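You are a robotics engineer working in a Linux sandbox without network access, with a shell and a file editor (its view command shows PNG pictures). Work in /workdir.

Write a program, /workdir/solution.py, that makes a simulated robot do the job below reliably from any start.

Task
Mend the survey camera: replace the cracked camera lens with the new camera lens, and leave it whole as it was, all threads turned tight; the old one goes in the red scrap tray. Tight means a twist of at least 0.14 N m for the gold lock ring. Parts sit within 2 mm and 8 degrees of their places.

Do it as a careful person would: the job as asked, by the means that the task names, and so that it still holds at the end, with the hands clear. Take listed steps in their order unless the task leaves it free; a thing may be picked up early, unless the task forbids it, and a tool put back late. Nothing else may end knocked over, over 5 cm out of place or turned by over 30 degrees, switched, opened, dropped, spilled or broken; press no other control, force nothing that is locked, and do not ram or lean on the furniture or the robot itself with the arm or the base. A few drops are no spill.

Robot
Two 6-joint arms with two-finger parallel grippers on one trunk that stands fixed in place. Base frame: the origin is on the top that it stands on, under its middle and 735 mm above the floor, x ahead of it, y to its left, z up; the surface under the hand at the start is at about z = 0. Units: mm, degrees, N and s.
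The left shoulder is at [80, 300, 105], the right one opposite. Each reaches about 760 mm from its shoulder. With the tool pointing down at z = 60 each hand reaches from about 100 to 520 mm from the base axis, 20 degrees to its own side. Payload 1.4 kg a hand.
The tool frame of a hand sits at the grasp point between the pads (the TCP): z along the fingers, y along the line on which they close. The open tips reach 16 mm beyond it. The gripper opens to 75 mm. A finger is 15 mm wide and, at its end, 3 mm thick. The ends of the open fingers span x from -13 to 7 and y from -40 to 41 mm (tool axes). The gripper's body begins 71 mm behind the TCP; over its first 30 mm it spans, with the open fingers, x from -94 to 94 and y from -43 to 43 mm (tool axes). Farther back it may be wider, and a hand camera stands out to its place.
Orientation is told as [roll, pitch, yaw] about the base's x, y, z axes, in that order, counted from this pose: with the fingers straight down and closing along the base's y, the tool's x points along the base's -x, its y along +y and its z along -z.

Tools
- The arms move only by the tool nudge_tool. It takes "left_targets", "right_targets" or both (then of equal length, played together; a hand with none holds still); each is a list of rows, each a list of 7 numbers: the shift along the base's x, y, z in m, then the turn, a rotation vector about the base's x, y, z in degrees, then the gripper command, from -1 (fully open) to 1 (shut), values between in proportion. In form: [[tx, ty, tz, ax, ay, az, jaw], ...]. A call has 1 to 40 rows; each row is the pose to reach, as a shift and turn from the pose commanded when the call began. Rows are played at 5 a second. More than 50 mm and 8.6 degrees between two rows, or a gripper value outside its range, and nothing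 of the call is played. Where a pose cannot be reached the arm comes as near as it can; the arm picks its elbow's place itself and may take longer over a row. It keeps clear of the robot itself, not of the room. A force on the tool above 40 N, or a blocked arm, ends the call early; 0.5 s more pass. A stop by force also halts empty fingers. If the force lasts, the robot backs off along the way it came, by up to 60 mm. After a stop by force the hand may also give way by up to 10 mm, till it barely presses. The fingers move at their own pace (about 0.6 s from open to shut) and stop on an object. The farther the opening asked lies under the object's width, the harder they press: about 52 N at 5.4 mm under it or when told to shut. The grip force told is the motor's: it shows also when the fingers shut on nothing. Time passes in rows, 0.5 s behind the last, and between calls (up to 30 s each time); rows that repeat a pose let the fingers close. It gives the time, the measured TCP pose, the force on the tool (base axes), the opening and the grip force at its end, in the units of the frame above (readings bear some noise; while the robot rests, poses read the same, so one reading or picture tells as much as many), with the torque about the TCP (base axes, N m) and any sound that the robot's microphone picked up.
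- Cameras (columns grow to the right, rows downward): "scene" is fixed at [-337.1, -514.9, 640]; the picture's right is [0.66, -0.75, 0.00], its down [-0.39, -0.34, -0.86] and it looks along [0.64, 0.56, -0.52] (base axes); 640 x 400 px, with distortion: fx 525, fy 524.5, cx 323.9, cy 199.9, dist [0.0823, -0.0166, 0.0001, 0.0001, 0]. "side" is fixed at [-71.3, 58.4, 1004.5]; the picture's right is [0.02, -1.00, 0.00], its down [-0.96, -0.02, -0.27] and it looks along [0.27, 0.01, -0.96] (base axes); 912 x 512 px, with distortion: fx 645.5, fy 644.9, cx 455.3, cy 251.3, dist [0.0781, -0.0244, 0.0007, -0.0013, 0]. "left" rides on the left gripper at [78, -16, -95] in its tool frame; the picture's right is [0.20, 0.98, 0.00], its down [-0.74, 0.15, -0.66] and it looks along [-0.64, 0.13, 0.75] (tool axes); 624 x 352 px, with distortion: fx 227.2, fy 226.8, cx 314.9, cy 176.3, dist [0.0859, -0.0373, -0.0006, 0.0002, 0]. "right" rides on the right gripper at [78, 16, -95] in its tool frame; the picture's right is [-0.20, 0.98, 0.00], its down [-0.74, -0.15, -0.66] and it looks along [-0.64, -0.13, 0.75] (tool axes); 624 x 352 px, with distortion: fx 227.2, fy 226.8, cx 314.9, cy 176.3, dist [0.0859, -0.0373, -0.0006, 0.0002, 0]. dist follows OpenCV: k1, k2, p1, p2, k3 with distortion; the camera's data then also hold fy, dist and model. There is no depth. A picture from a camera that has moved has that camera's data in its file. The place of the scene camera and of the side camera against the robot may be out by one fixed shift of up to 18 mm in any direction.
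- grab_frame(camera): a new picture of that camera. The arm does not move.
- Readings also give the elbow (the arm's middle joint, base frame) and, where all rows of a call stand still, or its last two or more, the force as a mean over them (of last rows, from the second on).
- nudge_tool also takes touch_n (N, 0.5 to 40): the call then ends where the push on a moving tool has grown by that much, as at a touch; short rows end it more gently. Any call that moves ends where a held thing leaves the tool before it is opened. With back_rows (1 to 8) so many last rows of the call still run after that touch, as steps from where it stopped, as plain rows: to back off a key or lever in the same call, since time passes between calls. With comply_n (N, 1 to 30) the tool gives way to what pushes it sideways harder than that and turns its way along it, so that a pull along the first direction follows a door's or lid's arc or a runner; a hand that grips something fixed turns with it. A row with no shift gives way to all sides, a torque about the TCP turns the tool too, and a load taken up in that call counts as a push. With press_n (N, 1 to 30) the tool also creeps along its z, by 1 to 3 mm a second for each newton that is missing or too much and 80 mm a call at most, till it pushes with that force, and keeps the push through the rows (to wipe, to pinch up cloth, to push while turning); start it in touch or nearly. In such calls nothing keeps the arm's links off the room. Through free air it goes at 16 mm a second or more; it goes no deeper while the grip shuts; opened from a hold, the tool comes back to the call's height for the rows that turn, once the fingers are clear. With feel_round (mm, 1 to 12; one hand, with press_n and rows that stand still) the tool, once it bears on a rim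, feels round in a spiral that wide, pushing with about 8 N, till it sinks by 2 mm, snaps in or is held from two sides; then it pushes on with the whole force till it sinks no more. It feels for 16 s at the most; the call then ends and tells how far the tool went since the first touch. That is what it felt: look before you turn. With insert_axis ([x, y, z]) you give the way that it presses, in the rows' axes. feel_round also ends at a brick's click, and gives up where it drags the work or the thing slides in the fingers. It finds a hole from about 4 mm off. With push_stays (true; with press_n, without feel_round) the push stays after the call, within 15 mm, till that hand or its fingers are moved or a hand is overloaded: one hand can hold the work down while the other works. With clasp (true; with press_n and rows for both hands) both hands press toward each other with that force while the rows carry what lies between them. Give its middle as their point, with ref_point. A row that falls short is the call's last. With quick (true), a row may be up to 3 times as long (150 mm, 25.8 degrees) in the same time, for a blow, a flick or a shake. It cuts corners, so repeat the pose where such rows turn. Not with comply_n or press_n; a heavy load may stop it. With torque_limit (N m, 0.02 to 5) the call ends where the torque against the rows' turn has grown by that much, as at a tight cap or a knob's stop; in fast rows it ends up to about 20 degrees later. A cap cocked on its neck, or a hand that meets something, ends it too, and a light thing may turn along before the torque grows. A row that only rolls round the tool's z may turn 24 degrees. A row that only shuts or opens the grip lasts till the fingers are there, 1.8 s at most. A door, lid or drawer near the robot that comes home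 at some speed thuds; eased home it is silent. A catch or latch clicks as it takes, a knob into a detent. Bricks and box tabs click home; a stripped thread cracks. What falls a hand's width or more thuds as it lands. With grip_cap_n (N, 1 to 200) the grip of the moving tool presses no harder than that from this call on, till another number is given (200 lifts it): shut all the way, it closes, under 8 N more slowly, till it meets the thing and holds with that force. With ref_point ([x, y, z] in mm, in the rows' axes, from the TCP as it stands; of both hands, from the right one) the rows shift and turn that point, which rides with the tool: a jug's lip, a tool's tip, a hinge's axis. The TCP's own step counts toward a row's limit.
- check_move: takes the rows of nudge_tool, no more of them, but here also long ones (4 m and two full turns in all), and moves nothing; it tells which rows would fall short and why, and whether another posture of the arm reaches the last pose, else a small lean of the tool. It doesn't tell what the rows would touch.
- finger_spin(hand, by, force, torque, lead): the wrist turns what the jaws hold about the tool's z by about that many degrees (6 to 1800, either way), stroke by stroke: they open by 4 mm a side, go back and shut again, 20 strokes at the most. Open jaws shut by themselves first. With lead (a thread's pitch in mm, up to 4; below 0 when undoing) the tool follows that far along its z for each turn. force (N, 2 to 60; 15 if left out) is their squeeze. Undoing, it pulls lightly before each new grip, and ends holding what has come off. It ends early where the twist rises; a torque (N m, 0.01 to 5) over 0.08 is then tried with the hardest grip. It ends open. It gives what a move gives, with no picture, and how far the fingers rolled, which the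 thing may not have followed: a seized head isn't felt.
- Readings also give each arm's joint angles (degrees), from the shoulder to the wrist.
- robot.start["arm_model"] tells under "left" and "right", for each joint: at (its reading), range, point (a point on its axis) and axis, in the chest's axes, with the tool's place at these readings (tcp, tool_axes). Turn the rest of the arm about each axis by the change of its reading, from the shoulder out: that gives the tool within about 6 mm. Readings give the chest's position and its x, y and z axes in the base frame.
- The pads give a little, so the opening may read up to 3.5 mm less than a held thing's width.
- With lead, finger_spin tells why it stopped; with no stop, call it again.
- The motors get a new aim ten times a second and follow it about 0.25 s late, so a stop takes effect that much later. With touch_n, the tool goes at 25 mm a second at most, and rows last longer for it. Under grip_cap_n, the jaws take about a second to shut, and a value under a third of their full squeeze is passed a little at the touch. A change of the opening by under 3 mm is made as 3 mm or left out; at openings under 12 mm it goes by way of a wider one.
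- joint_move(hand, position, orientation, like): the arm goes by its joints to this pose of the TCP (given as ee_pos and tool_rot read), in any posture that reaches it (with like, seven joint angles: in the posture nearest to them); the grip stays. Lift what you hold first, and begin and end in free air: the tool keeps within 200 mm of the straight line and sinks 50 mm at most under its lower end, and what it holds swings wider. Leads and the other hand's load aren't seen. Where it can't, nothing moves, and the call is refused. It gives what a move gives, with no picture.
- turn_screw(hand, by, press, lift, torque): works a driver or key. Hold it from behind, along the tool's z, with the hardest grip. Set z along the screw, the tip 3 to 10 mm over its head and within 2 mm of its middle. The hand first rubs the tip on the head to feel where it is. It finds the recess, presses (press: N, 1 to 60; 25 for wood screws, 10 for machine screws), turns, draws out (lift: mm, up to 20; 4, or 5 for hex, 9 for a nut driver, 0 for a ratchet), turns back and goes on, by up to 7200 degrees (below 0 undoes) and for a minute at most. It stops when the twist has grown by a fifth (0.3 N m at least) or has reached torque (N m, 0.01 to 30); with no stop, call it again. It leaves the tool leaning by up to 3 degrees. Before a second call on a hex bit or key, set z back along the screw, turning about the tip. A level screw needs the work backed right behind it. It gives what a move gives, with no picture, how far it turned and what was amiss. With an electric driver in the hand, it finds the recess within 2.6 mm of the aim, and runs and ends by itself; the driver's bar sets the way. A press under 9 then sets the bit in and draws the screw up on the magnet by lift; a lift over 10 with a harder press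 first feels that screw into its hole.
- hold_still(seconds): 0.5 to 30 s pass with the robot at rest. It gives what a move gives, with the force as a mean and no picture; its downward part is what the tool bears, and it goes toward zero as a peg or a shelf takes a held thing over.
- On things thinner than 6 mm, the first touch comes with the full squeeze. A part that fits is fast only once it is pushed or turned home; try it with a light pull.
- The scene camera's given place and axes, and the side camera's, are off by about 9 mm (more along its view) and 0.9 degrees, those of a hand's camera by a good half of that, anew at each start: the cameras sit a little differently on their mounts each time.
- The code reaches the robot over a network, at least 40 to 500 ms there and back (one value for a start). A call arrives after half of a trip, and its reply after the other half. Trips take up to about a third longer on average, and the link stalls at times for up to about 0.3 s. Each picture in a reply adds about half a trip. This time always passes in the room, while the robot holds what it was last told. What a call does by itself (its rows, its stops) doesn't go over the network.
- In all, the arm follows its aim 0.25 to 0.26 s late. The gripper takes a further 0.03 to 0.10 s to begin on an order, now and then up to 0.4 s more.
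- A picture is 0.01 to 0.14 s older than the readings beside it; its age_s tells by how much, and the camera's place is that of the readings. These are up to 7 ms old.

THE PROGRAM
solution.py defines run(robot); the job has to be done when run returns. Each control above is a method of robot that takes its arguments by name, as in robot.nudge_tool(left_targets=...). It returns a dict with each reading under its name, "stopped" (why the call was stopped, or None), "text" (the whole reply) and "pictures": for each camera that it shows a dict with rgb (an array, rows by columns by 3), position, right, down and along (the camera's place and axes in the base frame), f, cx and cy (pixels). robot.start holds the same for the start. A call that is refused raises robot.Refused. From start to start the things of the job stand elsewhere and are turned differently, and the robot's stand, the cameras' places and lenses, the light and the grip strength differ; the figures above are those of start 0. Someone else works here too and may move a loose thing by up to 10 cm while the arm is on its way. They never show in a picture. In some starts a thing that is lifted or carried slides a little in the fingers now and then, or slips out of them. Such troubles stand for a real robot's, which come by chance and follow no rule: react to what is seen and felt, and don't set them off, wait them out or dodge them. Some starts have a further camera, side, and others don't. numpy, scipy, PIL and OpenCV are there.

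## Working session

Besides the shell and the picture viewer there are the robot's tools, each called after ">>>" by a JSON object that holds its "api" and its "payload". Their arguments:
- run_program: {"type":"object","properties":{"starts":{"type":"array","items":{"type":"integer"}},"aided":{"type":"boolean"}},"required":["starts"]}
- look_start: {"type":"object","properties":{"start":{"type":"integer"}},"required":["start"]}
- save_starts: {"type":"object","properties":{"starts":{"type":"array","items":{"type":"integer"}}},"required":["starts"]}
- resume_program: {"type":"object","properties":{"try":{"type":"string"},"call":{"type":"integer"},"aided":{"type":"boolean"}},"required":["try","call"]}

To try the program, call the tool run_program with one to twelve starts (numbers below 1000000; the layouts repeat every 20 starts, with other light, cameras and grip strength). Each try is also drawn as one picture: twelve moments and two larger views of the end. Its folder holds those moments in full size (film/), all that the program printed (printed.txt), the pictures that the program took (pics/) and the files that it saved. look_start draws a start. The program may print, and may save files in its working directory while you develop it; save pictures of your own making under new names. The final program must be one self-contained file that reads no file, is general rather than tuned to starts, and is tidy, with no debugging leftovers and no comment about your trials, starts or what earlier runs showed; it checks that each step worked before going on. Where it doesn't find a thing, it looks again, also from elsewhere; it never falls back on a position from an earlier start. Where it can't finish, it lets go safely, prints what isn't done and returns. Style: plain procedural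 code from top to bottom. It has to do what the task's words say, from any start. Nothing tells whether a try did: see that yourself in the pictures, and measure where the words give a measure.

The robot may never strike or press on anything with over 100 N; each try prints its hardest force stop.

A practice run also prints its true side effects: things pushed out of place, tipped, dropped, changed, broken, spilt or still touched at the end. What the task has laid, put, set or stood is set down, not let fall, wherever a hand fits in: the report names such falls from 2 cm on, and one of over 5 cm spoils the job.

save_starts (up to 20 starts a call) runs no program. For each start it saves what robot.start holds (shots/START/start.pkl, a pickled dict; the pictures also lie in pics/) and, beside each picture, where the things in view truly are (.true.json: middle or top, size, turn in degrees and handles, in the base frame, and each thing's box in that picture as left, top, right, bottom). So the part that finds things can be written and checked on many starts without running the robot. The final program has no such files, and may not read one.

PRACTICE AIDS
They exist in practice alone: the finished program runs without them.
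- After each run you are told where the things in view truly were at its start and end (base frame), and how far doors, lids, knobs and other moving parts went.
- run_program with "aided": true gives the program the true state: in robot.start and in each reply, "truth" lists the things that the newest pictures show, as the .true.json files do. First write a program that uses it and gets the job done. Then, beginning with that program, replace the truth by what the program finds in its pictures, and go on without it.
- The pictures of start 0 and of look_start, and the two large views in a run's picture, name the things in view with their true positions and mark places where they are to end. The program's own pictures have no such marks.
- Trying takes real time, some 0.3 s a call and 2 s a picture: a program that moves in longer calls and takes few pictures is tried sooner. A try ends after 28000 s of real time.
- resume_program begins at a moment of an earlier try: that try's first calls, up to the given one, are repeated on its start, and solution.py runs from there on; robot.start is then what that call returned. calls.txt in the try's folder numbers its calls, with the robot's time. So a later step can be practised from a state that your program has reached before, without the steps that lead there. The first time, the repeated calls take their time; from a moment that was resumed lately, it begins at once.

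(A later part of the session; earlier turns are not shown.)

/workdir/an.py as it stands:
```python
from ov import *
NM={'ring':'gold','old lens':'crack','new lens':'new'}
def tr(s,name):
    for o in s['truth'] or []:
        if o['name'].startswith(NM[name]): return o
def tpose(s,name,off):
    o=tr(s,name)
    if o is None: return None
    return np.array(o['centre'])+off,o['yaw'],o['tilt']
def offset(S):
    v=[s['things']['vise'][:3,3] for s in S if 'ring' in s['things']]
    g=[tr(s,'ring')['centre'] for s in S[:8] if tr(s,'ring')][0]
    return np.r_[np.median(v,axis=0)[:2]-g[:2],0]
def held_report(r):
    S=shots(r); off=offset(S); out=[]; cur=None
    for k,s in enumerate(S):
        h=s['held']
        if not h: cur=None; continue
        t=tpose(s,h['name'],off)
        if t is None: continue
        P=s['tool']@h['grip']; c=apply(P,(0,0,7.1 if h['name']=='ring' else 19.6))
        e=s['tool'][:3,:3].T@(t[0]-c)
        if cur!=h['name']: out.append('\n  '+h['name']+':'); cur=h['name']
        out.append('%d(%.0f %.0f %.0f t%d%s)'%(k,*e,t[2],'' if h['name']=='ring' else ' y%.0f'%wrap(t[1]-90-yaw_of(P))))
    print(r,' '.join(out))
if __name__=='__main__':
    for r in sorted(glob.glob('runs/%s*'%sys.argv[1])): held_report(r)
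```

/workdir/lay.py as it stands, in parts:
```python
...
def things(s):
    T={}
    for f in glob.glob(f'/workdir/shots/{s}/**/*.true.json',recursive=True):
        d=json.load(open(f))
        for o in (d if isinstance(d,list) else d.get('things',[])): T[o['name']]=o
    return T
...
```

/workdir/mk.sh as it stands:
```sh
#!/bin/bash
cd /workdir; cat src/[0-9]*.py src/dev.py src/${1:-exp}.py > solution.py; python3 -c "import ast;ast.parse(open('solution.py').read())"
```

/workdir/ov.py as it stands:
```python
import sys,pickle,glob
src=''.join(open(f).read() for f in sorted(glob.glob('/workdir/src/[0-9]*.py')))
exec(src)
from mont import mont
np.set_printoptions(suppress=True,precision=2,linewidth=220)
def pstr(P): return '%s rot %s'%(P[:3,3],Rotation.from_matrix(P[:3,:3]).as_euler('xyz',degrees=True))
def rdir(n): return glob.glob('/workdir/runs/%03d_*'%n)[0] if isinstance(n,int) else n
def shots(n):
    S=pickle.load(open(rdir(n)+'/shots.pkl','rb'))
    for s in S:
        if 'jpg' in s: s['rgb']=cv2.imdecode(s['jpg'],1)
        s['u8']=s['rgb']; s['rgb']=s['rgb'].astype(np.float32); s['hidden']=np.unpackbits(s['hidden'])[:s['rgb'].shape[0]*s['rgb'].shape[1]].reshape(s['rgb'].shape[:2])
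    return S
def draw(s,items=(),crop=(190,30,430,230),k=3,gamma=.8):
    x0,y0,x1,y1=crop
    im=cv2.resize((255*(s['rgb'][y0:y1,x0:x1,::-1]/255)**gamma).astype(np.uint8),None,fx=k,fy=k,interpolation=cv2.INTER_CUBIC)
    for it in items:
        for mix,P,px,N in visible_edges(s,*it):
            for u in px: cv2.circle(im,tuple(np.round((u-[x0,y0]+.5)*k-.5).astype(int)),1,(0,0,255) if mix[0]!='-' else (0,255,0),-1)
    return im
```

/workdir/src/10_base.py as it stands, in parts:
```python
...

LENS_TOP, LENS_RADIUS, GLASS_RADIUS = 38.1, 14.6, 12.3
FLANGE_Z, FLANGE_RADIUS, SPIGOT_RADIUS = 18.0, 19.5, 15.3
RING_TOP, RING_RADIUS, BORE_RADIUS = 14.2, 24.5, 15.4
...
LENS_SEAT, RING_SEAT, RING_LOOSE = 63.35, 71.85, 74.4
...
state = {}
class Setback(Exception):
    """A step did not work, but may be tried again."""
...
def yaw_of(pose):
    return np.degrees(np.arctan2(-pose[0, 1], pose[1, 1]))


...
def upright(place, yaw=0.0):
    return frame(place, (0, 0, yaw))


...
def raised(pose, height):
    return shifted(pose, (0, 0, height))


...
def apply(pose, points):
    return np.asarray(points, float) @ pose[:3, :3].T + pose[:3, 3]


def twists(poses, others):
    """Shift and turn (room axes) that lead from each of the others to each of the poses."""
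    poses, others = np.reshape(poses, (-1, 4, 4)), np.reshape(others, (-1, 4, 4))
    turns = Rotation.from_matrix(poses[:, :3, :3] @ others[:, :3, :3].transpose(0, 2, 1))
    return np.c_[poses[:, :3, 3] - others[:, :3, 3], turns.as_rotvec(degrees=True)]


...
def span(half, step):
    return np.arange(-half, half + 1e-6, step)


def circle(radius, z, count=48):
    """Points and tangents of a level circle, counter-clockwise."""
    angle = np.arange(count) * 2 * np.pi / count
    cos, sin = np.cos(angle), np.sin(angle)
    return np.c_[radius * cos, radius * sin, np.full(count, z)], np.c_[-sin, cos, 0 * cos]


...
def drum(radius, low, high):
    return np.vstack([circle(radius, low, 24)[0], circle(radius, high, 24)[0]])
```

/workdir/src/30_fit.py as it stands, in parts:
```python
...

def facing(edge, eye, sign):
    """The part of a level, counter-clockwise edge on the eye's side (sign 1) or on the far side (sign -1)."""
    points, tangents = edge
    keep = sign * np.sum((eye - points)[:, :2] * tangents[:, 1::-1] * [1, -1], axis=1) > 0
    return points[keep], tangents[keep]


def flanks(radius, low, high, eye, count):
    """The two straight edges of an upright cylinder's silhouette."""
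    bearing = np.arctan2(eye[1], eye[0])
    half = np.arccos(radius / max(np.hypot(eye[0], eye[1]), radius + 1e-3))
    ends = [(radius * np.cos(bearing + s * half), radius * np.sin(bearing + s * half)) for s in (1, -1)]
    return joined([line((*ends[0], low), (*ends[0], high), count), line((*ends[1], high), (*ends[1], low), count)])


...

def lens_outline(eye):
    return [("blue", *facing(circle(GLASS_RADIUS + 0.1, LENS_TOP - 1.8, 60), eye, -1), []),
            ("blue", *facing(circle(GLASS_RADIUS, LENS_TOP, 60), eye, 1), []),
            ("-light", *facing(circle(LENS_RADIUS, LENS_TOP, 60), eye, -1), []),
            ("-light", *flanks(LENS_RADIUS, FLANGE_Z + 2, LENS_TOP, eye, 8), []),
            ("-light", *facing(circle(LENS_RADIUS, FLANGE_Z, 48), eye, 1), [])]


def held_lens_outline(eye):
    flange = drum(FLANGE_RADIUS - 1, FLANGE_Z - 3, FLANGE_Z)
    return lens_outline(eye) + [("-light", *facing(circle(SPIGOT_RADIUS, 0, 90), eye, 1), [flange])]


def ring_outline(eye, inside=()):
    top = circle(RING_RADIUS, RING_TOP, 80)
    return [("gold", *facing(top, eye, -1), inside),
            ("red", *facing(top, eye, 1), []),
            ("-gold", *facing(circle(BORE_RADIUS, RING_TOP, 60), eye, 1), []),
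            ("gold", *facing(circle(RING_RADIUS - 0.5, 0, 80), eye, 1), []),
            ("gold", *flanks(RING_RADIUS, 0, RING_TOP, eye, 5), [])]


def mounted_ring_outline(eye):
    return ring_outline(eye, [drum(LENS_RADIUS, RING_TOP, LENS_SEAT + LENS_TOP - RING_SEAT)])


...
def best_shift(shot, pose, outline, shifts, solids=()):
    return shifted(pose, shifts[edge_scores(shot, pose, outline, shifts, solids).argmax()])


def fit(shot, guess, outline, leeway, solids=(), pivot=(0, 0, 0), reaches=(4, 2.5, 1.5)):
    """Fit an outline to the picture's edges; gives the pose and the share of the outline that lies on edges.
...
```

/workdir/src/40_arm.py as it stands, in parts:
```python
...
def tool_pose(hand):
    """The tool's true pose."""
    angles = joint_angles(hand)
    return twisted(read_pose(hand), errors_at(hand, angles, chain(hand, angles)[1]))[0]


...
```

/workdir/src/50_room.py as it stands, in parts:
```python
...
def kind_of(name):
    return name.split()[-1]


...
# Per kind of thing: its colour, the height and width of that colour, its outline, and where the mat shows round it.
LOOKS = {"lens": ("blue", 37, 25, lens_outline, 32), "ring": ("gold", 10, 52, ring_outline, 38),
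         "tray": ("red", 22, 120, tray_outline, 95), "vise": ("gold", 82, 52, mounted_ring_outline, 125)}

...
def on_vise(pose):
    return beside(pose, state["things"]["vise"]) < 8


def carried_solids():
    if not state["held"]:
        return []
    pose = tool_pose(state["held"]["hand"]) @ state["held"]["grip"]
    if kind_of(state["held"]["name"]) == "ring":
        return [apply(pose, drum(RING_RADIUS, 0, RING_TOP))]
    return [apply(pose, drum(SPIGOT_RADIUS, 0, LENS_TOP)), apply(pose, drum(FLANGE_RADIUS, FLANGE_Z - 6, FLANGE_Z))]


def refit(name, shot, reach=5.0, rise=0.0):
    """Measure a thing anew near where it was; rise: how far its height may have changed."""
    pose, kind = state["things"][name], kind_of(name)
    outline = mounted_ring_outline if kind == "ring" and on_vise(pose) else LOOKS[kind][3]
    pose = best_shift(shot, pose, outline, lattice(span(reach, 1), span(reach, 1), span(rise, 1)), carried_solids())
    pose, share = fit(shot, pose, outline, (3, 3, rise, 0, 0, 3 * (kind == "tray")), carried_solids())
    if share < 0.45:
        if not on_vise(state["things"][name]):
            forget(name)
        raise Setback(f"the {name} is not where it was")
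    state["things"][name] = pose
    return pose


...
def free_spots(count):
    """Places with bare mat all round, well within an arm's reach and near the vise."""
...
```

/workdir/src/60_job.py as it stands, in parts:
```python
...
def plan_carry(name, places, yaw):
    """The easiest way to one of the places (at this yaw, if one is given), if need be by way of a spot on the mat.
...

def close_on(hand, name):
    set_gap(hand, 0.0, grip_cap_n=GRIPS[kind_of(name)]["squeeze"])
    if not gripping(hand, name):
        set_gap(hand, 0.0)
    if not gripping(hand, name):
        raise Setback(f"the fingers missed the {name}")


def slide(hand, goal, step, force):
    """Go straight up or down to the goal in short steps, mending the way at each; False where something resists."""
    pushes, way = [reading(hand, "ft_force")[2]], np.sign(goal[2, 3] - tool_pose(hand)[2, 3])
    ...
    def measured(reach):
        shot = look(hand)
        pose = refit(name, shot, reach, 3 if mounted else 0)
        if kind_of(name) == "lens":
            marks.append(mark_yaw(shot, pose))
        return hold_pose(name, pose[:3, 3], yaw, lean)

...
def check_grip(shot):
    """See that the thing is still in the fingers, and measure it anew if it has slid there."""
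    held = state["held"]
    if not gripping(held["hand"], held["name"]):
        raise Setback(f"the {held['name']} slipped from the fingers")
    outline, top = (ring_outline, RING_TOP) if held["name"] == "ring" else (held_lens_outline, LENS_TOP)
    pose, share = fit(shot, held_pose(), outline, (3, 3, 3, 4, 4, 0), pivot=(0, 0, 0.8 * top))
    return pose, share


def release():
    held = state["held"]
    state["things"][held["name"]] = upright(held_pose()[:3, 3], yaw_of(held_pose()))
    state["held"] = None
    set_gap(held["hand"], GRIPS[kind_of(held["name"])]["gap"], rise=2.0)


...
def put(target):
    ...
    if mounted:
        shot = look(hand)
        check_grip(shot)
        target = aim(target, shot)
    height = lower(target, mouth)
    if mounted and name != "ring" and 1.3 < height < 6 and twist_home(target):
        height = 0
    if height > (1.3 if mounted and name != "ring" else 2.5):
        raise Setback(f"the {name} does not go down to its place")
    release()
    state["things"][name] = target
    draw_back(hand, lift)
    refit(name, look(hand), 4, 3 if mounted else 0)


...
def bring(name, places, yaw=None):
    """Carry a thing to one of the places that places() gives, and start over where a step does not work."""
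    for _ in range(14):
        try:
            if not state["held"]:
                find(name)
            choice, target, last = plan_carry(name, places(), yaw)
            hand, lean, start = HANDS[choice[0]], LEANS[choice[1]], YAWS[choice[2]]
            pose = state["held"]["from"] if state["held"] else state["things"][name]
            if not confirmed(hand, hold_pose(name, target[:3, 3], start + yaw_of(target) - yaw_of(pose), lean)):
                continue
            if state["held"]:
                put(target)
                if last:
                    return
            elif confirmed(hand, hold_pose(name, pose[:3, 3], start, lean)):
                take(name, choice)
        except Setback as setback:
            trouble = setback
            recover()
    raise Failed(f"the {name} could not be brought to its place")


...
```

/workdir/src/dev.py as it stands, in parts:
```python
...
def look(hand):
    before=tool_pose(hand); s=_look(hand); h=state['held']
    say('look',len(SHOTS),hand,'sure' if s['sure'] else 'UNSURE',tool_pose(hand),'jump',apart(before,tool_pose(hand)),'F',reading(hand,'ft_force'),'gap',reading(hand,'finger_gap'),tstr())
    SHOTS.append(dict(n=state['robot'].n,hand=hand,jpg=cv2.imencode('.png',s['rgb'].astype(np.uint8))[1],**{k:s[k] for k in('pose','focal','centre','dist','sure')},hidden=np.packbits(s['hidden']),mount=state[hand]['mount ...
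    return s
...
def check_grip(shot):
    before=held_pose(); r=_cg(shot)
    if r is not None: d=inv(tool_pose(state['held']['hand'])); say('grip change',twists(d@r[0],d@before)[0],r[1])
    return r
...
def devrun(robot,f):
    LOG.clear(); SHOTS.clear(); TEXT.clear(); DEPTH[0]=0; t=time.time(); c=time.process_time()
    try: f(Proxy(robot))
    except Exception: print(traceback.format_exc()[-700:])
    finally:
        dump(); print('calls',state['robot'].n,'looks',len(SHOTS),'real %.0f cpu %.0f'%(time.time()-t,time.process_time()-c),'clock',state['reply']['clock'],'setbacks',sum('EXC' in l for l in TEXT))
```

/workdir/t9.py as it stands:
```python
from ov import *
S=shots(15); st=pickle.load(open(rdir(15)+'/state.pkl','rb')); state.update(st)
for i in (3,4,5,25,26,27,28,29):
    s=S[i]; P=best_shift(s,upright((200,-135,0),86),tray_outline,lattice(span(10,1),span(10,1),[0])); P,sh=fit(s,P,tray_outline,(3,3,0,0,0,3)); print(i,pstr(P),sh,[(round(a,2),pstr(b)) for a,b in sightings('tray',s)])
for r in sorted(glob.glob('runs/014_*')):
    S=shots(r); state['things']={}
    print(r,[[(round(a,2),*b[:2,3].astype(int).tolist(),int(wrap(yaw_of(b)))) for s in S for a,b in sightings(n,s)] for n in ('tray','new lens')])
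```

```bash
cd /workdir; cat > t12.py <<'E'
from an import *
def front(edge,eye,least):
    keep=edge[0][:,:2]@eye[:2]>least*norm(eye[:2]); return edge[0][keep],edge[1][keep]
def lo(eye):
    return [("blue", *facing(circle(12.4, 36.0, 60), eye, -1), []),
            ("blue", *facing(circle(12.5, LENS_TOP, 60), eye, 1), []),
            ("-light", *facing(circle(14.5, LENS_TOP, 60), eye, -1), []),
            ("-light", *flanks(14.55, 19, LENS_TOP, eye, 8), []),
            ("-light", *front(circle(19,16.65,72),eye,10), []),
            ("light", *front(circle(19,13.0,72),eye,13), []),
            ("-light", *facing(circle(15.6, 0, 72), eye, 1), [drum(19,13,16.6)])]
if __name__=='__main__':
  for r in sorted(glob.glob('runs/016_*'))+['runs/015_start0']:
    S=shots(r); off=offset(S); groups=[]; cur=None
    for k,s in enumerate(S):
        h=s['held']
        if not h: cur=None; continue
        if cur!=h['name']: groups.append([]); cur=h['name']
        groups[-1].append(k)
    for g in groups:
        h=S[g[0]]['held']; n=h['name']; zc=7.1 if n=='ring' else 19.6
        E=[S[k]['tool'][:3,:3].T@(tpose(S[k],n,off)[0]-apply(S[k]['tool']@h['grip'],(0,0,zc))) for k in g if tr(S[k],n)]
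        e=np.mean(E,axis=0); out=[]
        for k in g[:4]:
            s=S[k]; P=s['tool']@h['grip']
            P2,sh=fit(s,P,ring_outline if n=='ring' else lo,(2,2,2,0,0,0),reaches=(3,2,1.5))
            d=s['tool'][:3,:3].T@(P2[:3,3]-P[:3,3]); out.append('%s %.2f'%((d-e).round(1),sh))
        gp=apply(h['grip'],(0,0,7 if n=='ring' else 28))
        print(r[-2:],n[:4],'y%.1f'%gp[1],e.round(1),'|',' '.join(out))
E
python3 t12.py
```

```text
t1 ring y0.0 [-0.5 -0.4 -0.3] | [0.7 0.3 0.1] 0.69 [0.4 0.4 0.4] 0.95 [0.5 0.3 0.3] 0.99
t1 old  y-0.6 [ 2.2  0.8 -1.9] | [-0.8 -0.5  0.3] 0.56 [-0.9 -0.5  0.3] 0.64 [-0.8 -0.6  0.3] 0.66
t1 new  y0.1 [ 0.4 -0.   0.7] | [-0.7 -0.  -0.6] 0.86 [-0.6 -0.  -0.6] 0.81 [-0.6  0.  -0.6] 0.77
t1 ring y-0.1 [-0.3  0.3  0.2] | [ 0.1 -0.2  0.3] 1.00 [ 0.4 -0.1  0.1] 0.81 [ 0.3 -0.1  0.2] 0.87
t2 ring y0.2 [ 1.9 -0.4 -1.6] | [-1.3  0.1  0.6] 0.88 [ 1.5 -0.  -1.3] 0.52 [ 1.8  0.  -1.6] 0.53
t2 old  y-0.4 [1.1 0.7 0. ] | [-1.1 -0.4 -0.1] 0.56 [-1.1 -0.3 -0.2] 0.76 [-1.1 -0.3 -0.2] 0.77
t2 new  y0.5 [ 1.5 -0.7 -0.3] | [-1.9  0.2  1. ] 0.69 [-1.8  0.3  0.9] 0.87 [-1.7  0.5  0.7] 0.77
t2 ring y-0.0 [ 0.4 -0.4  0.4] | [-1.1  0.5  1.2] 0.93 [-0.7  0.5  0.8] 0.92 [-0.3  0.6 -0. ] 0.87
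t3 ring y0.1 [ 0.  -0.  -0.3] | [ 0.  -0.1  0.5] 0.85 [-0.  -0.   0.6] 1.00 [ 0.2 -0.1  0.2] 0.99
t3 old  y0.0 [0.4 0.  0.1] | [-1.2  0.1  0.7] 0.63 [-1.3  0.2  0.9] 0.87 [-1.3  0.2  0.9] 0.88
t3 new  y-0.0 [ 0.4  0.2 -0.1] | [-0.9 -0.3  0.9] 0.80 [-0.6 -0.2  0.2] 0.78 [-0.6 -0.2  0.3] 0.58
t3 ring y0.0 [0.2 0.3 0. ] | [ 0.  -0.3  0.1] 0.99 [ 0.  -0.2  0.3] 0.93 [-0.3 -0.2  0.5] 0.94
t4 ring y0.0 [ 0.2 -0.4 -0.2] | [-0.2  0.7  0.5] 0.67 [-0.4  0.4  0.7] 0.91 [-0.5  0.3  0.7] 0.96
t5 ring y0.1 [ 0.1 -0.  -1.4] | [0.6 0.1 0.2] 0.70 [ 0.4 -0.1  0.5] 0.95 [ 0.4 -0.2  0.2] 0.97
t5 old  y-0.2 [-0.4  0.2  0.9] | [-0.2 -0.2 -0.4] 0.79 [-0.3 -0.2 -0.3] 0.78 [-0.3 -0.2 -0.3] 0.70
t5 new  y-0.1 [0.1 0.1 0.1] | [-0.7  0.   0.2] 0.96 [-0.6  0.   0.2] 0.81 [-0.6  0.   0.1] 0.78
t5 ring y-0.1 [ 0.8  0.4 -0.1] | [-0.8 -0.3  0.3] 0.99 [ 1.3 -0.3 -0.1] 0.68 [ 0.9 -0.3  0.4] 0.69
t6 ring y0.1 [ 0.2 -0.1 -0.5] | [ 0.2  0.1 -0.1] 0.78 [ 0.2  0.2 -0.1] 0.94 [ 0.2  0.2 -0.2] 0.96
t6 old  y-0.1 [ 0.  -0.2  0.5] | [-0.2  0.1 -0.4] 0.66 [-0.2  0.3 -0.4] 0.77 [-0.3  0.2 -0.4] 0.72
t6 new  y0.1 [ 2.6 -0.1 -1.7] | [-0.5 -0.  -0.8] 0.79 [-0.3 -0.1 -1.1] 0.71 [-0.2 -0.  -1.1] 0.72 [-0.2 -0.1 -1.1] 0.72
t0 ring y0.1 [ 0.1  0.  -1.3] | [ 0.2 -0.1  1.1] 0.79 [ 0.1 -0.1  1.1] 0.97 [ 0.2 -0.1  0.9] 0.97
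t0 old  y0.1 [ 0.7 -0.4  0.3] | [-1.   0.4 -0.1] 0.68 [-1.1  0.3  0. ] 0.78 [-1.   0.3 -0.1] 0.70 [-1.1  0.3  0. ] 0.75
t0 new  y0.1 [ 0.5 -0.3  0.2] | [-0.7  0.3 -0.3] 0.47 [-0.5  0.3 -0.4] 0.94 [-0.2  0.4 -1. ] 0.83
t0 new  y-0.0 [ 0.6 -0.4 -0.5] | [-0.3  0.4  0. ] 0.82 [-0.3  0.4 -0.1] 0.44 [-0.2  0.4 -0.2] 0.52
t0 ring y-0.1 [0.3 0.7 0.3] | [-0.5 -0.6  0.2] 0.96 [-0.5 -0.6  0.3] 0.85 [-0.7 -0.6  0.5] 0.89
```

```bash
cd /workdir; python3 - <<'E'
def sub(p,a,b,n=1):
    s=open(p).read(); assert a in s,(p,a); open(p,'w').write(s.replace(a,b) if n==0 else s.replace(a,b,n))
sub('src/10_base.py','''LENS_TOP, LENS_RADIUS, GLASS_RADIUS = 38.1, 14.6, 12.3
FLANGE_Z, FLANGE_RADIUS, SPIGOT_RADIUS = 18.0, 19.5, 15.3''','''LENS_TOP, LENS_RADIUS, GLASS_RADIUS, SPIGOT_RADIUS = 38.1, 14.55, 12.45, 15.6
FLANGE_FOOT, FLANGE_TOP, FLANGE_RADIUS = 13.0, 16.65, 19.0''')
s=open('src/30_fit.py').read()
a=s.index('def lens_outline'); b=s.index('def ring_outline')
s=s[:a]+'''def lens_outline(eye):
    return [("blue", *facing(circle(GLASS_RADIUS, LENS_TOP - 2.1, 60), eye, -1), []),
            ("blue", *facing(circle(GLASS_RADIUS, LENS_TOP, 60), eye, 1), []),
            ("-light", *facing(circle(LENS_RADIUS, LENS_TOP, 60), eye, -1), []),
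            ("-light", *flanks(LENS_RADIUS, FLANGE_TOP + 2, LENS_TOP, eye, 8), []),
            ("-light", *facing(circle(FLANGE_RADIUS, FLANGE_TOP, 60), eye, 1, 0.4), [])]


def free_lens_outline(eye):
    flange = drum(FLANGE_RADIUS, FLANGE_FOOT, FLANGE_TOP)
    return lens_outline(eye) + [("light", *facing(circle(FLANGE_RADIUS, FLANGE_FOOT, 72), eye, 1, 0.55), []),
                                ("-light", *facing(circle(SPIGOT_RADIUS, 0, 72), eye, 1), [flange])]


'''+s[b:]
s=s.replace('''def facing(edge, eye, sign):
    """The part of a level, counter-clockwise edge on the eye's side (sign 1) or on the far side (sign -1)."""
    points, tangents = edge
    keep = sign * np.sum((eye - points)[:, :2] * tangents[:, 1::-1] * [1, -1], axis=1) > 0
''','''def facing(edge, eye, sign, least=0.0):
    """The part of a level, counter-clockwise edge on the eye's side (sign 1) or on the far side (sign -1)."""
    points, tangents = edge
    ways = (eye - points)[:, :2]
    keep = sign * np.sum(ways * tangents[:, 1::-1] * [1, -1], axis=1) > least * norm(ways, axis=1)
''')
s=s.replace('''def ring_outline(eye, inside=()):
    top = circle(RING_RADIUS, RING_TOP, 80)
    return [("gold", *facing(top, eye, -1), inside),
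            ("red", *facing(top, eye, 1), []),
            ("-gold", *facing(circle(BORE_RADIUS, RING_TOP, 60), eye, 1), []),
            ("gold", *facing(circle(RING_RADIUS - 0.5, 0, 80), eye, 1), []),
            ("gold", *flanks(RING_RADIUS, 0, RING_TOP, eye, 5), [])]


def mounted_ring_outline(eye):
    return ring_outline(eye, [drum(LENS_RADIUS, RING_TOP, LENS_SEAT + LENS_TOP - RING_SEAT)])
''','''def ring_outline(eye):
    top, lens = circle(RING_RADIUS, RING_TOP, 80), drum(LENS_RADIUS, RING_TOP, LENS_SEAT + LENS_TOP - RING_SEAT)
    return [("gold", *facing(top, eye, -1), [lens]),
            ("red", *facing(top, eye, 1), []),
            ("gold", *facing(circle(RING_RADIUS - 0.5, 0, 80), eye, 1), []),
            ("gold", *flanks(RING_RADIUS, 0, RING_TOP, eye, 5), [])]


def free_ring_outline(eye):
    edges = [(mix, points, tangents, []) for mix, points, tangents, _ in ring_outline(eye)]
    return edges + [("-gold", *facing(circle(BORE_RADIUS, RING_TOP, 60), eye, 1), [])]
''')
open('src/30_fit.py','w').write(s)
p='src/50_room.py'
sub(p,'''LOOKS = {"lens": ("blue", 37, 25, lens_outline, 32), "ring": ("gold", 10, 52, ring_outline, 38),
         "tray": ("red", 22, 120, tray_outline, 95), "vise": ("gold", 82, 52, mounted_ring_outline, 125)}''',
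'''LOOKS = {"lens": ("blue", 37, 25, free_lens_outline, 32), "ring": ("gold", 10, 52, free_ring_outline, 38),
         "tray": ("red", 22, 120, tray_outline, 95), "vise": ("gold", 82, 52, ring_outline, 125)}
MOUNTED_OUTLINES = {"lens": lens_outline, "ring": ring_outline}''')
sub(p,'drum(FLANGE_RADIUS, FLANGE_Z - 6, FLANGE_Z)','drum(FLANGE_RADIUS, FLANGE_FOOT, FLANGE_TOP)')
sub(p,'''mounted_ring_outline if kind == "ring" and on_vise(pose) else LOOKS[kind][3]''','''MOUNTED_OUTLINES[kind] if on_vise(pose) else LOOKS[kind][3]''')
sub(p,'if share < 0.45:','if share < (0.3 if on_vise(pose) else 0.5):')
p='src/60_job.py'
sub(p,'''    close_on(hand, name)
    measured(3)
    pose = things.pop(name)
    if marks:
        bearings, clearness = np.transpose(marks[-3:])
        pose = upright(pose[:3, 3], np.angle(np.sum(clearness ** 2 * np.exp(1j * np.radians(bearings))), deg=True))
    state["held"] = {"name": name, "hand": hand, "choice": choice, "from": pose, "grip": inv(tool_pose(hand)) @ pose}
    if not slide(hand, raised(tool_pose(hand), grip["lift"]), 6 if mounted else 12, 16):
        slide(hand, pose @ inv(state["held"]["grip"]), 3, 6)
''','''    pose = things[name]
    if marks:
        bearings, clearness = np.transpose(marks[-2:])
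        pose = upright(pose[:3, 3], np.angle(np.sum(clearness ** 2 * np.exp(1j * np.radians(bearings))), deg=True))
    in_hand = inv(tool_pose(hand)) @ pose
    in_hand[1, 3] = 0
    close_on(hand, name)
    del things[name]
    state["held"] = {"name": name, "hand": hand, "choice": choice, "from": pose, "grip": in_hand, "tries": 0}
    look(hand)
    if not slide(hand, raised(tool_pose(hand), grip["lift"]), 6 if mounted else 12, 16):
        slide(hand, pose @ inv(in_hand), 3, 6)
''')
s=open(p).read()
a=s.index('    outline, top = (ring_outline'); b=s.index('def release')
s=s[:a]+'''    tool, outline = shot["pose"] @ inv(state[held["hand"]]["mount"]), LOOKS[kind_of(held["name"])][3]
    spin = upright((0, 0, 0), yaw_of(tool) - yaw_of(tool @ held["grip"]))
    guess, pivot = tool @ held["grip"] @ spin, apply(inv(held["grip"] @ spin), (0, 0, 8))
    across = np.cross(tool[:3, 1], tool[:3, 3] - shot["pose"][:3, 3])
    guesses = [guess, best_shift(shot, guess, outline, span(8, 1)[:, None] * across / norm(across))]
    fits = [fit(shot, pose, outline, (2, 0.5, 2, 0, 1.5, 0), pivot=pivot, reaches=(3, 2, 1.5)) for pose in guesses]
    pose, share = max(fits, key=lambda found: found[1])
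    if share > 0.45:
        held["grip"] = inv(tool) @ pose @ inv(spin)
    return pose @ inv(spin), share


'''+s[b:]
s=s.replace('''            choice, target, last = plan_carry(name, places(), yaw)
''','''            anew = state["held"] and state["held"]["tries"] >= 2
            choice, target, last = plan_carry(name, free_spots(6), None) if anew else plan_carry(name, places(), yaw)
''').replace("                if last:\n","                if last and not anew:\n").replace('''        raise Setback(f"the {name} does not go down''','''        held["tries"] += 1
        raise Setback(f"the {name} does not go down''')
open(p,'w').write(s)
sub('src/dev.py',"twists(d@r[0],d@before)[0],r[1])","np.r_[apply(d@r[0],(0,0,10))-apply(d@before,(0,0,10)),twists(d@r[0],d@before)[0,3:]].round(1),r[1])")
sub('src/dev.py',"    except Exception: print(traceback.format_exc()[-700:])","    except Failed as e: print('FAILED',e)\n    except Exception: print(traceback.format_exc()[-500:])")
E
./mk.sh; python3 t9.py | tail -12 | sed 's/np.float64//g; s/.*\], \[/[/' | cut -c1-200
```

```text
[((0.68), 241, 196, -90), ((0.66), 241, 195, -90), ((0.7), 241, 195, -92)]]
[((0.58), 261, 426, -167), ((0.63), 262, 426, 47)]]
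[((0.65), 247, 207, -147), ((0.69), 247, 207, -147), ((0.73), 246, 207, -148)]]
[((0.77), 291, 217, 75), ((0.59), 292, 217, 76), ((0.62), 291, 216, 76), ((0.71), 291, 217, 75)]]
[((0.53), 364, 115, 160), ((0.56), 365, 114, -106), ((0.52), 364, 114, -109), ((0.51), 364, 114, -108)]]
[((0.62), 114, 146, 110), ((0.52), 114, 145, 110), ((0.4), 114, 148, 112)]]
[((0.71), 234, 46, -29), ((0.52), 233, 46, -28), ((0.41), 233, 49, -35)]]
[((0.63), 221, 157, 140), ((0.64), 221, 156, 137)]]
[((0.68), 318, 101, 18), ((0.54), 318, 100, 20), ((0.55), 318, 100, 21)]]
[((0.98), 198, 227, -164), ((0.87), 198, 227, -163), ((0.62), 198, 227, -162), ((0.66), 197, 227, -162)]]
[((0.83), 276, 196, -28), ((0.59), 276, 196, -27), ((0.69), 276, 196, -28), ((0.72), 276, 196, -28)]]
[((0.73), 255, 280, 26), ((0.75), 255, 280, 25), ((0.75), 255, 280, 24), ((0.79), 255, 280, 24)]]
```

>>> {"api": "run_program", "payload": {"starts": [7,8,9,10,11,12,13,14], "aided": true}}

```text
start 7: the program ran to its end; ended at 577 s after 362 calls; force stops 0; side effects: none; picture: runs/017_start7/film.png
truly, at the start (base frame, mm): new camera lens middle [205.0, 228.0, 20.0], turned -74.0 degrees; gold lock ring middle [230.0, 100.0, 79.0], turned -90.0 degrees; cracked camera lens middle [230.0, 100.0, 83.0], turned -90.0 degrees; optic scrap top [200.0, -135.0, 4.0], turned -94.0 degrees; black cell carrier middle [470.0, -420.0, 49.0], turned -100.0 degrees; red motor arm middle [570.0, -220.0, 25.0], turned 170.0 degrees; leaflet middle [478.0, 120.0, 133.0], turned -76.0 degrees; red scrap tray middle [200.0, -135.0, 15.0], turned -94.0 degrees
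truly, at the end (base frame, mm): new camera lens middle [230.0, 100.0, 83.0], turned -91.0 degrees; gold lock ring middle [230.0, 100.0, 79.0], turned 172.0 degrees; cracked camera lens middle [210.0, -113.0, 24.0], turned -10.0 degrees; optic scrap top [200.0, -135.0, 4.0], turned -94.0 degrees; black cell carrier middle [470.0, -420.0, 49.0], turned -100.0 degrees; red scrap tray middle [200.0, -135.0, 15.0], turned -94.0 degrees; leaflet middle [478.0, 120.0, 133.0], turned -76.0 degrees; red motor arm middle [570.0, -220.0, 25.0], turned 170.0 degrees
1084.501593645281
calls 362 looks 52 real 273 cpu 11 clock 576.6 setbacks 0

start 8: the program ran to its end; ended at 588 s after 339 calls; force stops 0; side effects: none; picture: runs/017_start8/film.png
truly, at the start (base frame, mm): new camera lens middle [269.0, 199.0, 20.0], turned 62.0 degrees; gold lock ring middle [380.0, 0.0, 79.0], turned -90.0 degrees; cracked camera lens middle [380.0, 0.0, 83.0], turned -90.0 degrees; optic scrap top [350.0, -235.0, 4.0], turned -94.0 degrees; red scrap tray middle [350.0, -235.0, 15.0], turned -94.0 degrees; leaflet middle [555.0, 46.0, 133.0], turned -97.0 degrees; red motor arm middle [720.0, -320.0, 25.0], turned 170.0 degrees; black cell carrier middle [620.0, -520.0, 49.0], turned -100.0 degrees
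truly, at the end (base frame, mm): new camera lens middle [269.0, 199.0, 20.0], turned 62.0 degrees; gold lock ring middle [121.0, -80.0, 7.0], turned -163.0 degrees; cracked camera lens middle [337.0, -257.0, 24.0], turned -120.0 degrees; optic scrap top [350.0, -235.0, 4.0], turned -94.0 degrees; red scrap tray middle [350.0, -235.0, 15.0], turned -94.0 degrees
FAILED the old lens was not found
calls 339 looks 66 real 256 cpu 14 clock 587.6 setbacks 2

start 9: the program ran to its end; ended at 744 s after 393 calls; force stops 0; side effects: none; picture: runs/017_start9/film.png
truly, at the start (base frame, mm): new camera lens middle [265.0, 277.0, 20.0], turned 115.0 degrees; gold lock ring middle [230.0, 50.0, 79.0], turned -90.0 degrees; cracked camera lens middle [230.0, 50.0, 83.0], turned -90.0 degrees; optic scrap top [200.0, -185.0, 4.0], turned -94.0 degrees; red motor arm middle [570.0, -270.0, 25.0], turned 170.0 degrees; black cell carrier middle [470.0, -470.0, 49.0], turned -100.0 degrees; leaflet middle [492.0, 176.0, 133.0], turned -72.0 degrees; red scrap tray middle [200.0, -185.0, 15.0], turned -94.0 degrees
truly, at the end (base frame, mm): new camera lens middle [230.0, 50.0, 83.0], turned -91.0 degrees; gold lock ring middle [230.0, 50.0, 79.0], turned 164.0 degrees; cracked camera lens middle [192.0, -162.0, 24.0], turned 0.0 degrees; optic scrap top [200.0, -185.0, 4.0], turned -94.0 degrees; black cell carrier middle [470.0, -470.0, 49.0], turned -100.0 degrees; red scrap tray middle [200.0, -185.0, 15.0], turned -94.0 degrees; leaflet middle [493.0, 178.0, 133.0], turned -72.0 degrees; red motor arm middle [570.0, -270.0, 25.0], turned 170.0 degrees
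1083.7536501386492
calls 393 looks 60 real 337 cpu 13 clock 744.0 setbacks 0

start 10: the program ran to its end; ended at 390 s after 233 calls; force stops 0; side effects: none; picture: runs/017_start10/film.png
truly, at the start (base frame, mm): new camera lens middle [148.0, 182.0, 20.0], turned 124.0 degrees; gold lock ring middle [230.0, 0.0, 79.0], turned -90.0 degrees; cracked camera lens middle [230.0, 0.0, 83.0], turned -90.0 degrees; optic scrap top [200.0, -235.0, 4.0], turned -94.0 degrees; red motor arm middle [570.0, -320.0, 25.0], turned 170.0 degrees; red scrap tray middle [200.0, -235.0, 15.0], turned -94.0 degrees; black cell carrier middle [470.0, -520.0, 49.0], turned -100.0 degrees; leaflet middle [543.0, 70.0, 133.0], turned -92.0 degrees
truly, at the end (base frame, mm): new camera lens middle [178.0, 260.0, 20.0], turned 128.0 degrees; gold lock ring middle [321.0, 280.0, 7.0], turned -138.0 degrees; cracked camera lens middle [209.0, -215.0, 24.0], turned -121.0 degrees; optic scrap top [200.0, -235.0, 4.0], turned -94.0 degrees; red scrap tray middle [200.0, -235.0, 15.0], turned -94.0 degrees; black cell carrier middle [470.0, -520.0, 49.0], turned -100.0 degrees; red motor arm middle [570.0, -320.0, 25.0], turned 170.0 degrees
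FAILED the new lens could not be brought to its place
calls 233 looks 31 real 175 cpu 9 clock 384.3 setbacks 2

start 11: the program ran to its end; ended at 864 s after 453 calls; force stops 0; side effects: none; picture: runs/017_start11/film.png
truly, at the start (base frame, mm): new camera lens middle [268.0, 423.0, 20.0], turned 137.0 degrees; gold lock ring middle [280.0, 100.0, 79.0], turned -90.0 degrees; cracked camera lens middle [280.0, 100.0, 83.0], turned -90.0 degrees; optic scrap top [250.0, -135.0, 4.0], turned -94.0 degrees; black cell carrier middle [520.0, -420.0, 49.0], turned -100.0 degrees; red motor arm middle [620.0, -220.0, 25.0], turned 170.0 degrees; red scrap tray middle [250.0, -135.0, 15.0], turned -94.0 degrees
truly, at the end (base frame, mm): new camera lens middle [280.0, 100.0, 83.0], turned -91.0 degrees; gold lock ring middle [280.0, 100.0, 79.0], turned 81.0 degrees; cracked camera lens middle [252.0, -112.0, 24.0], turned -110.0 degrees; optic scrap top [250.0, -135.0, 4.0], turned -94.0 degrees; black cell carrier middle [520.0, -420.0, 49.0], turned -100.0 degrees; red scrap tray middle [250.0, -135.0, 15.0], turned -94.0 degrees; red motor arm middle [620.0, -220.0, 25.0], turned 170.0 degrees
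1099.831056867975
calls 453 looks 71 real 376 cpu 22 clock 863.8 setbacks 2

start 12: the program ran to its end; ended at 637 s after 392 calls; force stops 0; side effects: none; picture: runs/017_start12/film.png
truly, at the start (base frame, mm): new camera lens middle [248.0, 207.0, 20.0], turned -59.0 degrees; gold lock ring middle [330.0, 150.0, 79.0], turned -90.0 degrees; cracked camera lens middle [330.0, 150.0, 83.0], turned -90.0 degrees; optic scrap top [300.0, -85.0, 4.0], turned -94.0 degrees; leaflet middle [584.0, 254.0, 133.0], turned -79.0 degrees; black cell carrier middle [570.0, -370.0, 49.0], turned -100.0 degrees; red scrap tray middle [300.0, -85.0, 15.0], turned -94.0 degrees; red motor arm middle [670.0, -170.0, 25.0], turned 170.0 degrees
truly, at the end (base frame, mm): new camera lens middle [330.0, 150.0, 83.0], turned -90.0 degrees; gold lock ring middle [330.0, 150.0, 79.0], turned 108.0 degrees; cracked camera lens middle [291.0, -60.0, 24.0], turned -110.0 degrees; optic scrap top [300.0, -85.0, 4.0], turned -94.0 degrees; black cell carrier middle [570.0, -370.0, 49.0], turned -100.0 degrees; red scrap tray middle [300.0, -85.0, 15.0], turned -94.0 degrees; leaflet middle [584.0, 254.0, 133.0], turned -79.0 degrees
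1082.6228670981563
calls 392 looks 55 real 301 cpu 12 clock 636.6 setbacks 1

start 13: the program ran to its end; ended at 731 s after 406 calls; force stops 0; side effects: none; picture: runs/017_start13/film.png
truly, at the start (base frame, mm): new camera lens middle [298.0, 215.0, 20.0], turned 166.0 degrees; gold lock ring middle [380.0, 0.0, 79.0], turned -90.0 degrees; cracked camera lens middle [380.0, 0.0, 83.0], turned -90.0 degrees; optic scrap top [350.0, -235.0, 4.0], turned -94.0 degrees; red scrap tray middle [350.0, -235.0, 15.0], turned -94.0 degrees; red motor arm middle [720.0, -320.0, 25.0], turned 170.0 degrees; black cell carrier middle [620.0, -520.0, 49.0], turned -100.0 degrees; leaflet middle [613.0, 12.0, 133.0], turned -80.0 degrees
truly, at the end (base frame, mm): new camera lens middle [380.0, 0.0, 83.0], turned -90.0 degrees; gold lock ring middle [380.0, 0.0, 79.0], turned 154.0 degrees; cracked camera lens middle [338.0, -257.0, 24.0], turned -119.0 degrees; optic scrap top [350.0, -235.0, 4.0], turned -94.0 degrees; red scrap tray middle [350.0, -235.0, 15.0], turned -94.0 degrees; black cell carrier middle [620.0, -520.0, 49.0], turned -100.0 degrees
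1097.7488147332595
calls 406 looks 59 real 331 cpu 12 clock 731.2 setbacks 1

start 14: the program ran to its end; ended at 608 s after 391 calls; force stops 0; side effects: none; picture: runs/017_start14/film.png
truly, at the start (base frame, mm): new camera lens middle [214.0, -100.0, 20.0], turned 2.0 degrees; gold lock ring middle [330.0, -50.0, 79.0], turned -90.0 degrees; cracked camera lens middle [330.0, -50.0, 83.0], turned -90.0 degrees; optic scrap top [300.0, -285.0, 4.0], turned -94.0 degrees; red scrap tray middle [300.0, -285.0, 15.0], turned -94.0 degrees; leaflet middle [594.0, -81.0, 133.0], turned -97.0 degrees; red motor arm middle [670.0, -370.0, 25.0], turned 170.0 degrees; black cell carrier middle [570.0, -570.0, 49.0], turned -100.0 degrees
truly, at the end (base frame, mm): new camera lens middle [330.0, -50.0, 83.0], turned -91.0 degrees; gold lock ring middle [330.0, -50.0, 79.0], turned 167.0 degrees; cracked camera lens middle [307.0, -307.0, 24.0], turned -129.0 degrees; optic scrap top [300.0, -285.0, 4.0], turned -94.0 degrees; red scrap tray middle [300.0, -285.0, 15.0], turned -94.0 degrees; black cell carrier middle [570.0, -570.0, 49.0], turned -100.0 degrees; red motor arm middle [670.0, -370.0, 25.0], turned 170.0 degrees
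1082.9629979526362
calls 391 looks 57 real 298 cpu 13 clock 607.8 setbacks 2
```

```bash
cd /workdir; for s in 8 10 11 12 13 14; do echo == $s; grep -E "EXC|UNSURE|!!|twist_home" runs/017_start$s/log.txt | grep -v "torque grew" | cut -c1-170 | head -6; done; python3 an.py 017 | cut -c1-200
```

```text
== 8
 198     EXC refit Setback('the old lens is not where it was') share 0.47
 281     !! check_move right hand would fall short: row 9 (row 9: joint 4 at its end (1 is at the shoulder); short by 27.0 mm and 211.0 degrees; another posture of the ar
 282     !! check_move right hand would fall short: row 8, 9, 10 (row 8: joint 4 at its end (1 is at the shoulder); short by 45.0 mm and 179.0 degrees; another posture of
 297     look 56 left UNSURE <[490.  176.9 141.7] y-20.3 t24.0> jump (0.00, 0.00) F [-4.5  1.1 -1. ] gap 67.9 gold[121, -80, 7] y-163 t0 crack[337, -257, 24] y-120 t0 new
 339   EXC bring Failed('the old lens was not found')
== 10
 198     EXC refit Setback('the new lens is not where it was') share 0.07
 211   !! check_move left hand would fall short: row 7, 8 (row 7: joint 6 at its end (1 is at the shoulder); short by 29.0 mm and 127.0 degrees; another posture of the ar
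 213   !! check_move left hand would fall short: row 6 (row 6: the arm would meet the robot's body; short by 19.0 mm and 1.0 degrees; no clear posture reaches the last po
 214   !! check_move left hand would fall short: row 7, 8 (row 7: joint 6 at its end (1 is at the shoulder); short by 34.0 mm and 145.0 degrees; another posture of the ar
 216   !! check_move left hand would fall short: row 7 (row 7: the arm would meet the robot's body; short by 32.0 mm and 4.0 degrees; no clear posture reaches the last po
 218   !! check_move left hand would fall short: row 7 (row 7: the arm would meet the robot's body; short by 63.0 mm and 11.0 degrees; no clear posture reaches the last p
== 11
 178     EXC aim Setback('the tray stands elsewhere')
 183     EXC refit Setback('the tray is not where it was') share 0.47
 224   !! check_move left hand would fall short: row 8, 9, 10 (row 8: joint 6 at its end (1 is at the shoulder); short by 26.0 mm and 136.0 degrees; another posture of th
 257   !! check_move left hand would fall short: row 7, 8, 9 (row 7: joint 6 at its end (1 is at the shoulder); short by 41.0 mm and 145.0 degrees; another posture of the
== 12
 182     EXC refit Setback('the tray is not where it was') share 0.46
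== 13
 250     !! nudge_tool stopped in row 5 (right hand): the held thing left the tool; the commanded pose is now the measured one
 250     EXC put Setback('stopped in row 5 (right hand): the held thing left the tool; the commanded pose is now the measured one')
== 14
 190     EXC refit Setback('the new lens is not where it was') share 0.05
 226     EXC put Setback('the new lens does not go down to its place')
runs/017_start10 
  ring: 16(0 -0 -1 t0) 17(-0 -0 -1 t0) 18(0 -0 -1 t1) 19(0 0 0 t0) 
  old lens: 23(0 -0 0 t0 y0) 24(0 0 1 t0 y0) 25(1 0 0 t0 y1) 26(1 -0 0 t1 y1)
runs/017_start11 
  ring: 16(1 -0 -1 t0) 17(1 -0 -1 t0) 18(0 -0 -1 t1) 19(0 -0 -2 t0) 
  old lens: 23(-0 0 -0 t0 y-1) 24(-0 -1 -0 t0 y-1) 25(1 -0 -0 t4 y-1) 26(1 -0 -1 t8 y-2) 27(1 -1 -0 t0 y-2) 28(0 0 -0 t7 y-2) 29(1 -0 -1 t1 y-1) 
  new lens: 34(-1 0 -2 t0 y-1) 35(-0 0 -1 t0 y-1) 36(0 0 -0 t0 y-1) 37(1 -0 -0 t0 y-1) 
  new lens: 42(-1 0 -0 t0 y-1) 43(-1 1 0 t0 y-1) 44(0 -0 0 t1 y-1) 45(1 -0 -1 t1 y-1) 
  new lens: 50(-0 0 -0 t0 y-2) 51(-0 0 -0 t0 y-2) 52(1 0 -0 t0 y-1) 53(0 -0 -0 t0 y-1) 
  ring: 58(0 -0 -0 t0) 59(-0 0 -0 t0) 60(1 -0 -1 t0) 61(1 -0 -2 t1)
runs/017_start12 
  ring: 16(0 -0 0 t0) 17(-1 -1 -0 t0) 18(-0 -1 0 t1) 19(0 -1 -0 t0) 
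  old lens: 23(1 -0 -1 t0 y0) 24(0 -0 -1 t0 y0) 25(-0 -1 0 t8 y0) 26(1 -0 0 t0 y-0) 27(-0 0 0 t14 y0) 28(0 -0 0 t10 y0) 29(1 -0 -0 t1 y-0) 
  new lens: 34(1 -1 -0 t0 y-0) 35(1 -0 -0 t0 y-1) 36(0 -0 0 t0 y0) 37(0 -1 0 t0 y-1) 
  ring: 42(0 -1 0 t0) 43(0 -0 1 t1) 44(-1 -0 -0 t0) 45(-1 -1 -0 t0)
runs/017_start13 
  ring: 17(3 -0 2 t0) 18(3 -1 1 t0) 19(-1 0 0 t1) 20(-0 0 -0 t0) 
  old lens: 24(1 -0 -0 t0 y1) 25(1 -0 0 t0 y1) 26(0 0 0 t1 y0) 27(1 0 -1 t0 y1) 
  new lens: 32(1 0 -1 t0 y0) 33(1 -0 -0 t0 y0) 34(1 -0 -1 t1 y0) 35(1 0 -1 t1 y0) 
  ring: 40(-1 1 -0 t0) 41(-1 0 -0 t0) 
  ring: 46(2 1 0 t0) 47(2 0 0 t0) 48(1 -0 -1 t1) 49(-0 -0 -1 t1)
runs/017_start14 
  ring: 16(1 0 -1 t0) 17(1 -0 -1 t0) 18(0 -0 8 t1) 19(0 0 0 t1) 
  old lens: 23(-0 0 2 t0 y1) 24(-1 0 2 t0 y1) 25(1 -1 1 t1 y0) 26(0 0 -0 t0 y1) 
  new lens: 34(0 0 -1 t0 y2) 35(0 0 -1 t0 y2) 36(1 -0 -0 t0 y1) 37(0 0 -0 t0 y2) 38(1 0 0 t0 y1) 39(1 -0 0 t0 y1) 
  ring: 44(-2 0 -1 t0) 45(-3 0 -1 t0) 46(-0 -0 -0 t0) 47(-0 0 -1 t0)
runs/017_start7 
  ring: 16(1 -1 0 t0) 17(1 -0 -1 t0) 18(0 -0 -1 t1) 19(0 -0 -1 t0) 
  old lens: 23(0 -0 0 t0 y-1) 24(0 0 1 t0 y-1) 25(0 0 0 t4 y-1) 26(0 0 -0 t1 y-1) 
  new lens: 31(1 0 -0 t0 y-1) 32(1 -0 0 t0 y-1) 33(1 -0 -0 t0 y-1) 34(0 -0 1 t0 y-1) 
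  ring: 39(-1 1 -1 t0) 40(-0 0 -1 t0) 41(0 -0 -1 t0) 42(0 -1 -1 t0)
runs/017_start8 
  ring: 17(0 1 -0 t0) 18(0 1 -0 t0) 19(-1 -0 1 t2) 20(1 1 -1 t0) 
  old lens: 24(4 0 -1 t0 y1) 25(4 0 -1 t0 y1) 26(4 -0 -0 t2 y2) 27(1 0 -2 t0 y2)
runs/017_start9 
  ring: 16(1 -0 -1 t0) 17(1 -0 -0 t0) 18(1 -0 -1 t2) 19(0 0 -1 t0) 
  old lens: 23(0 0 1 t1 y-1) 24(0 0 1 t1 y-1) 25(1 -0 1 t8 y-1) 26(1 1 0 t0 y-1) 
  new lens: 31(0 -0 -1 t0 y-1) 32(0 -1 -1 t0 y-1) 33(0 -0 0 t1 y-0) 34(0 -0 0 t0 y-1) 
  new lens: 39(0 -0 -1 t0 y-1) 40(-0 0 -1 t0 y-1) 41(0 -0 0 t0 y-1) 42(0 0 0 t0 y-1) 
  ring: 47(-1 -0 -1 t0) 48(-1 -0 -1 t1) 49(-0 -0 -1 t0) 50(-0 0 -0 t0)
```

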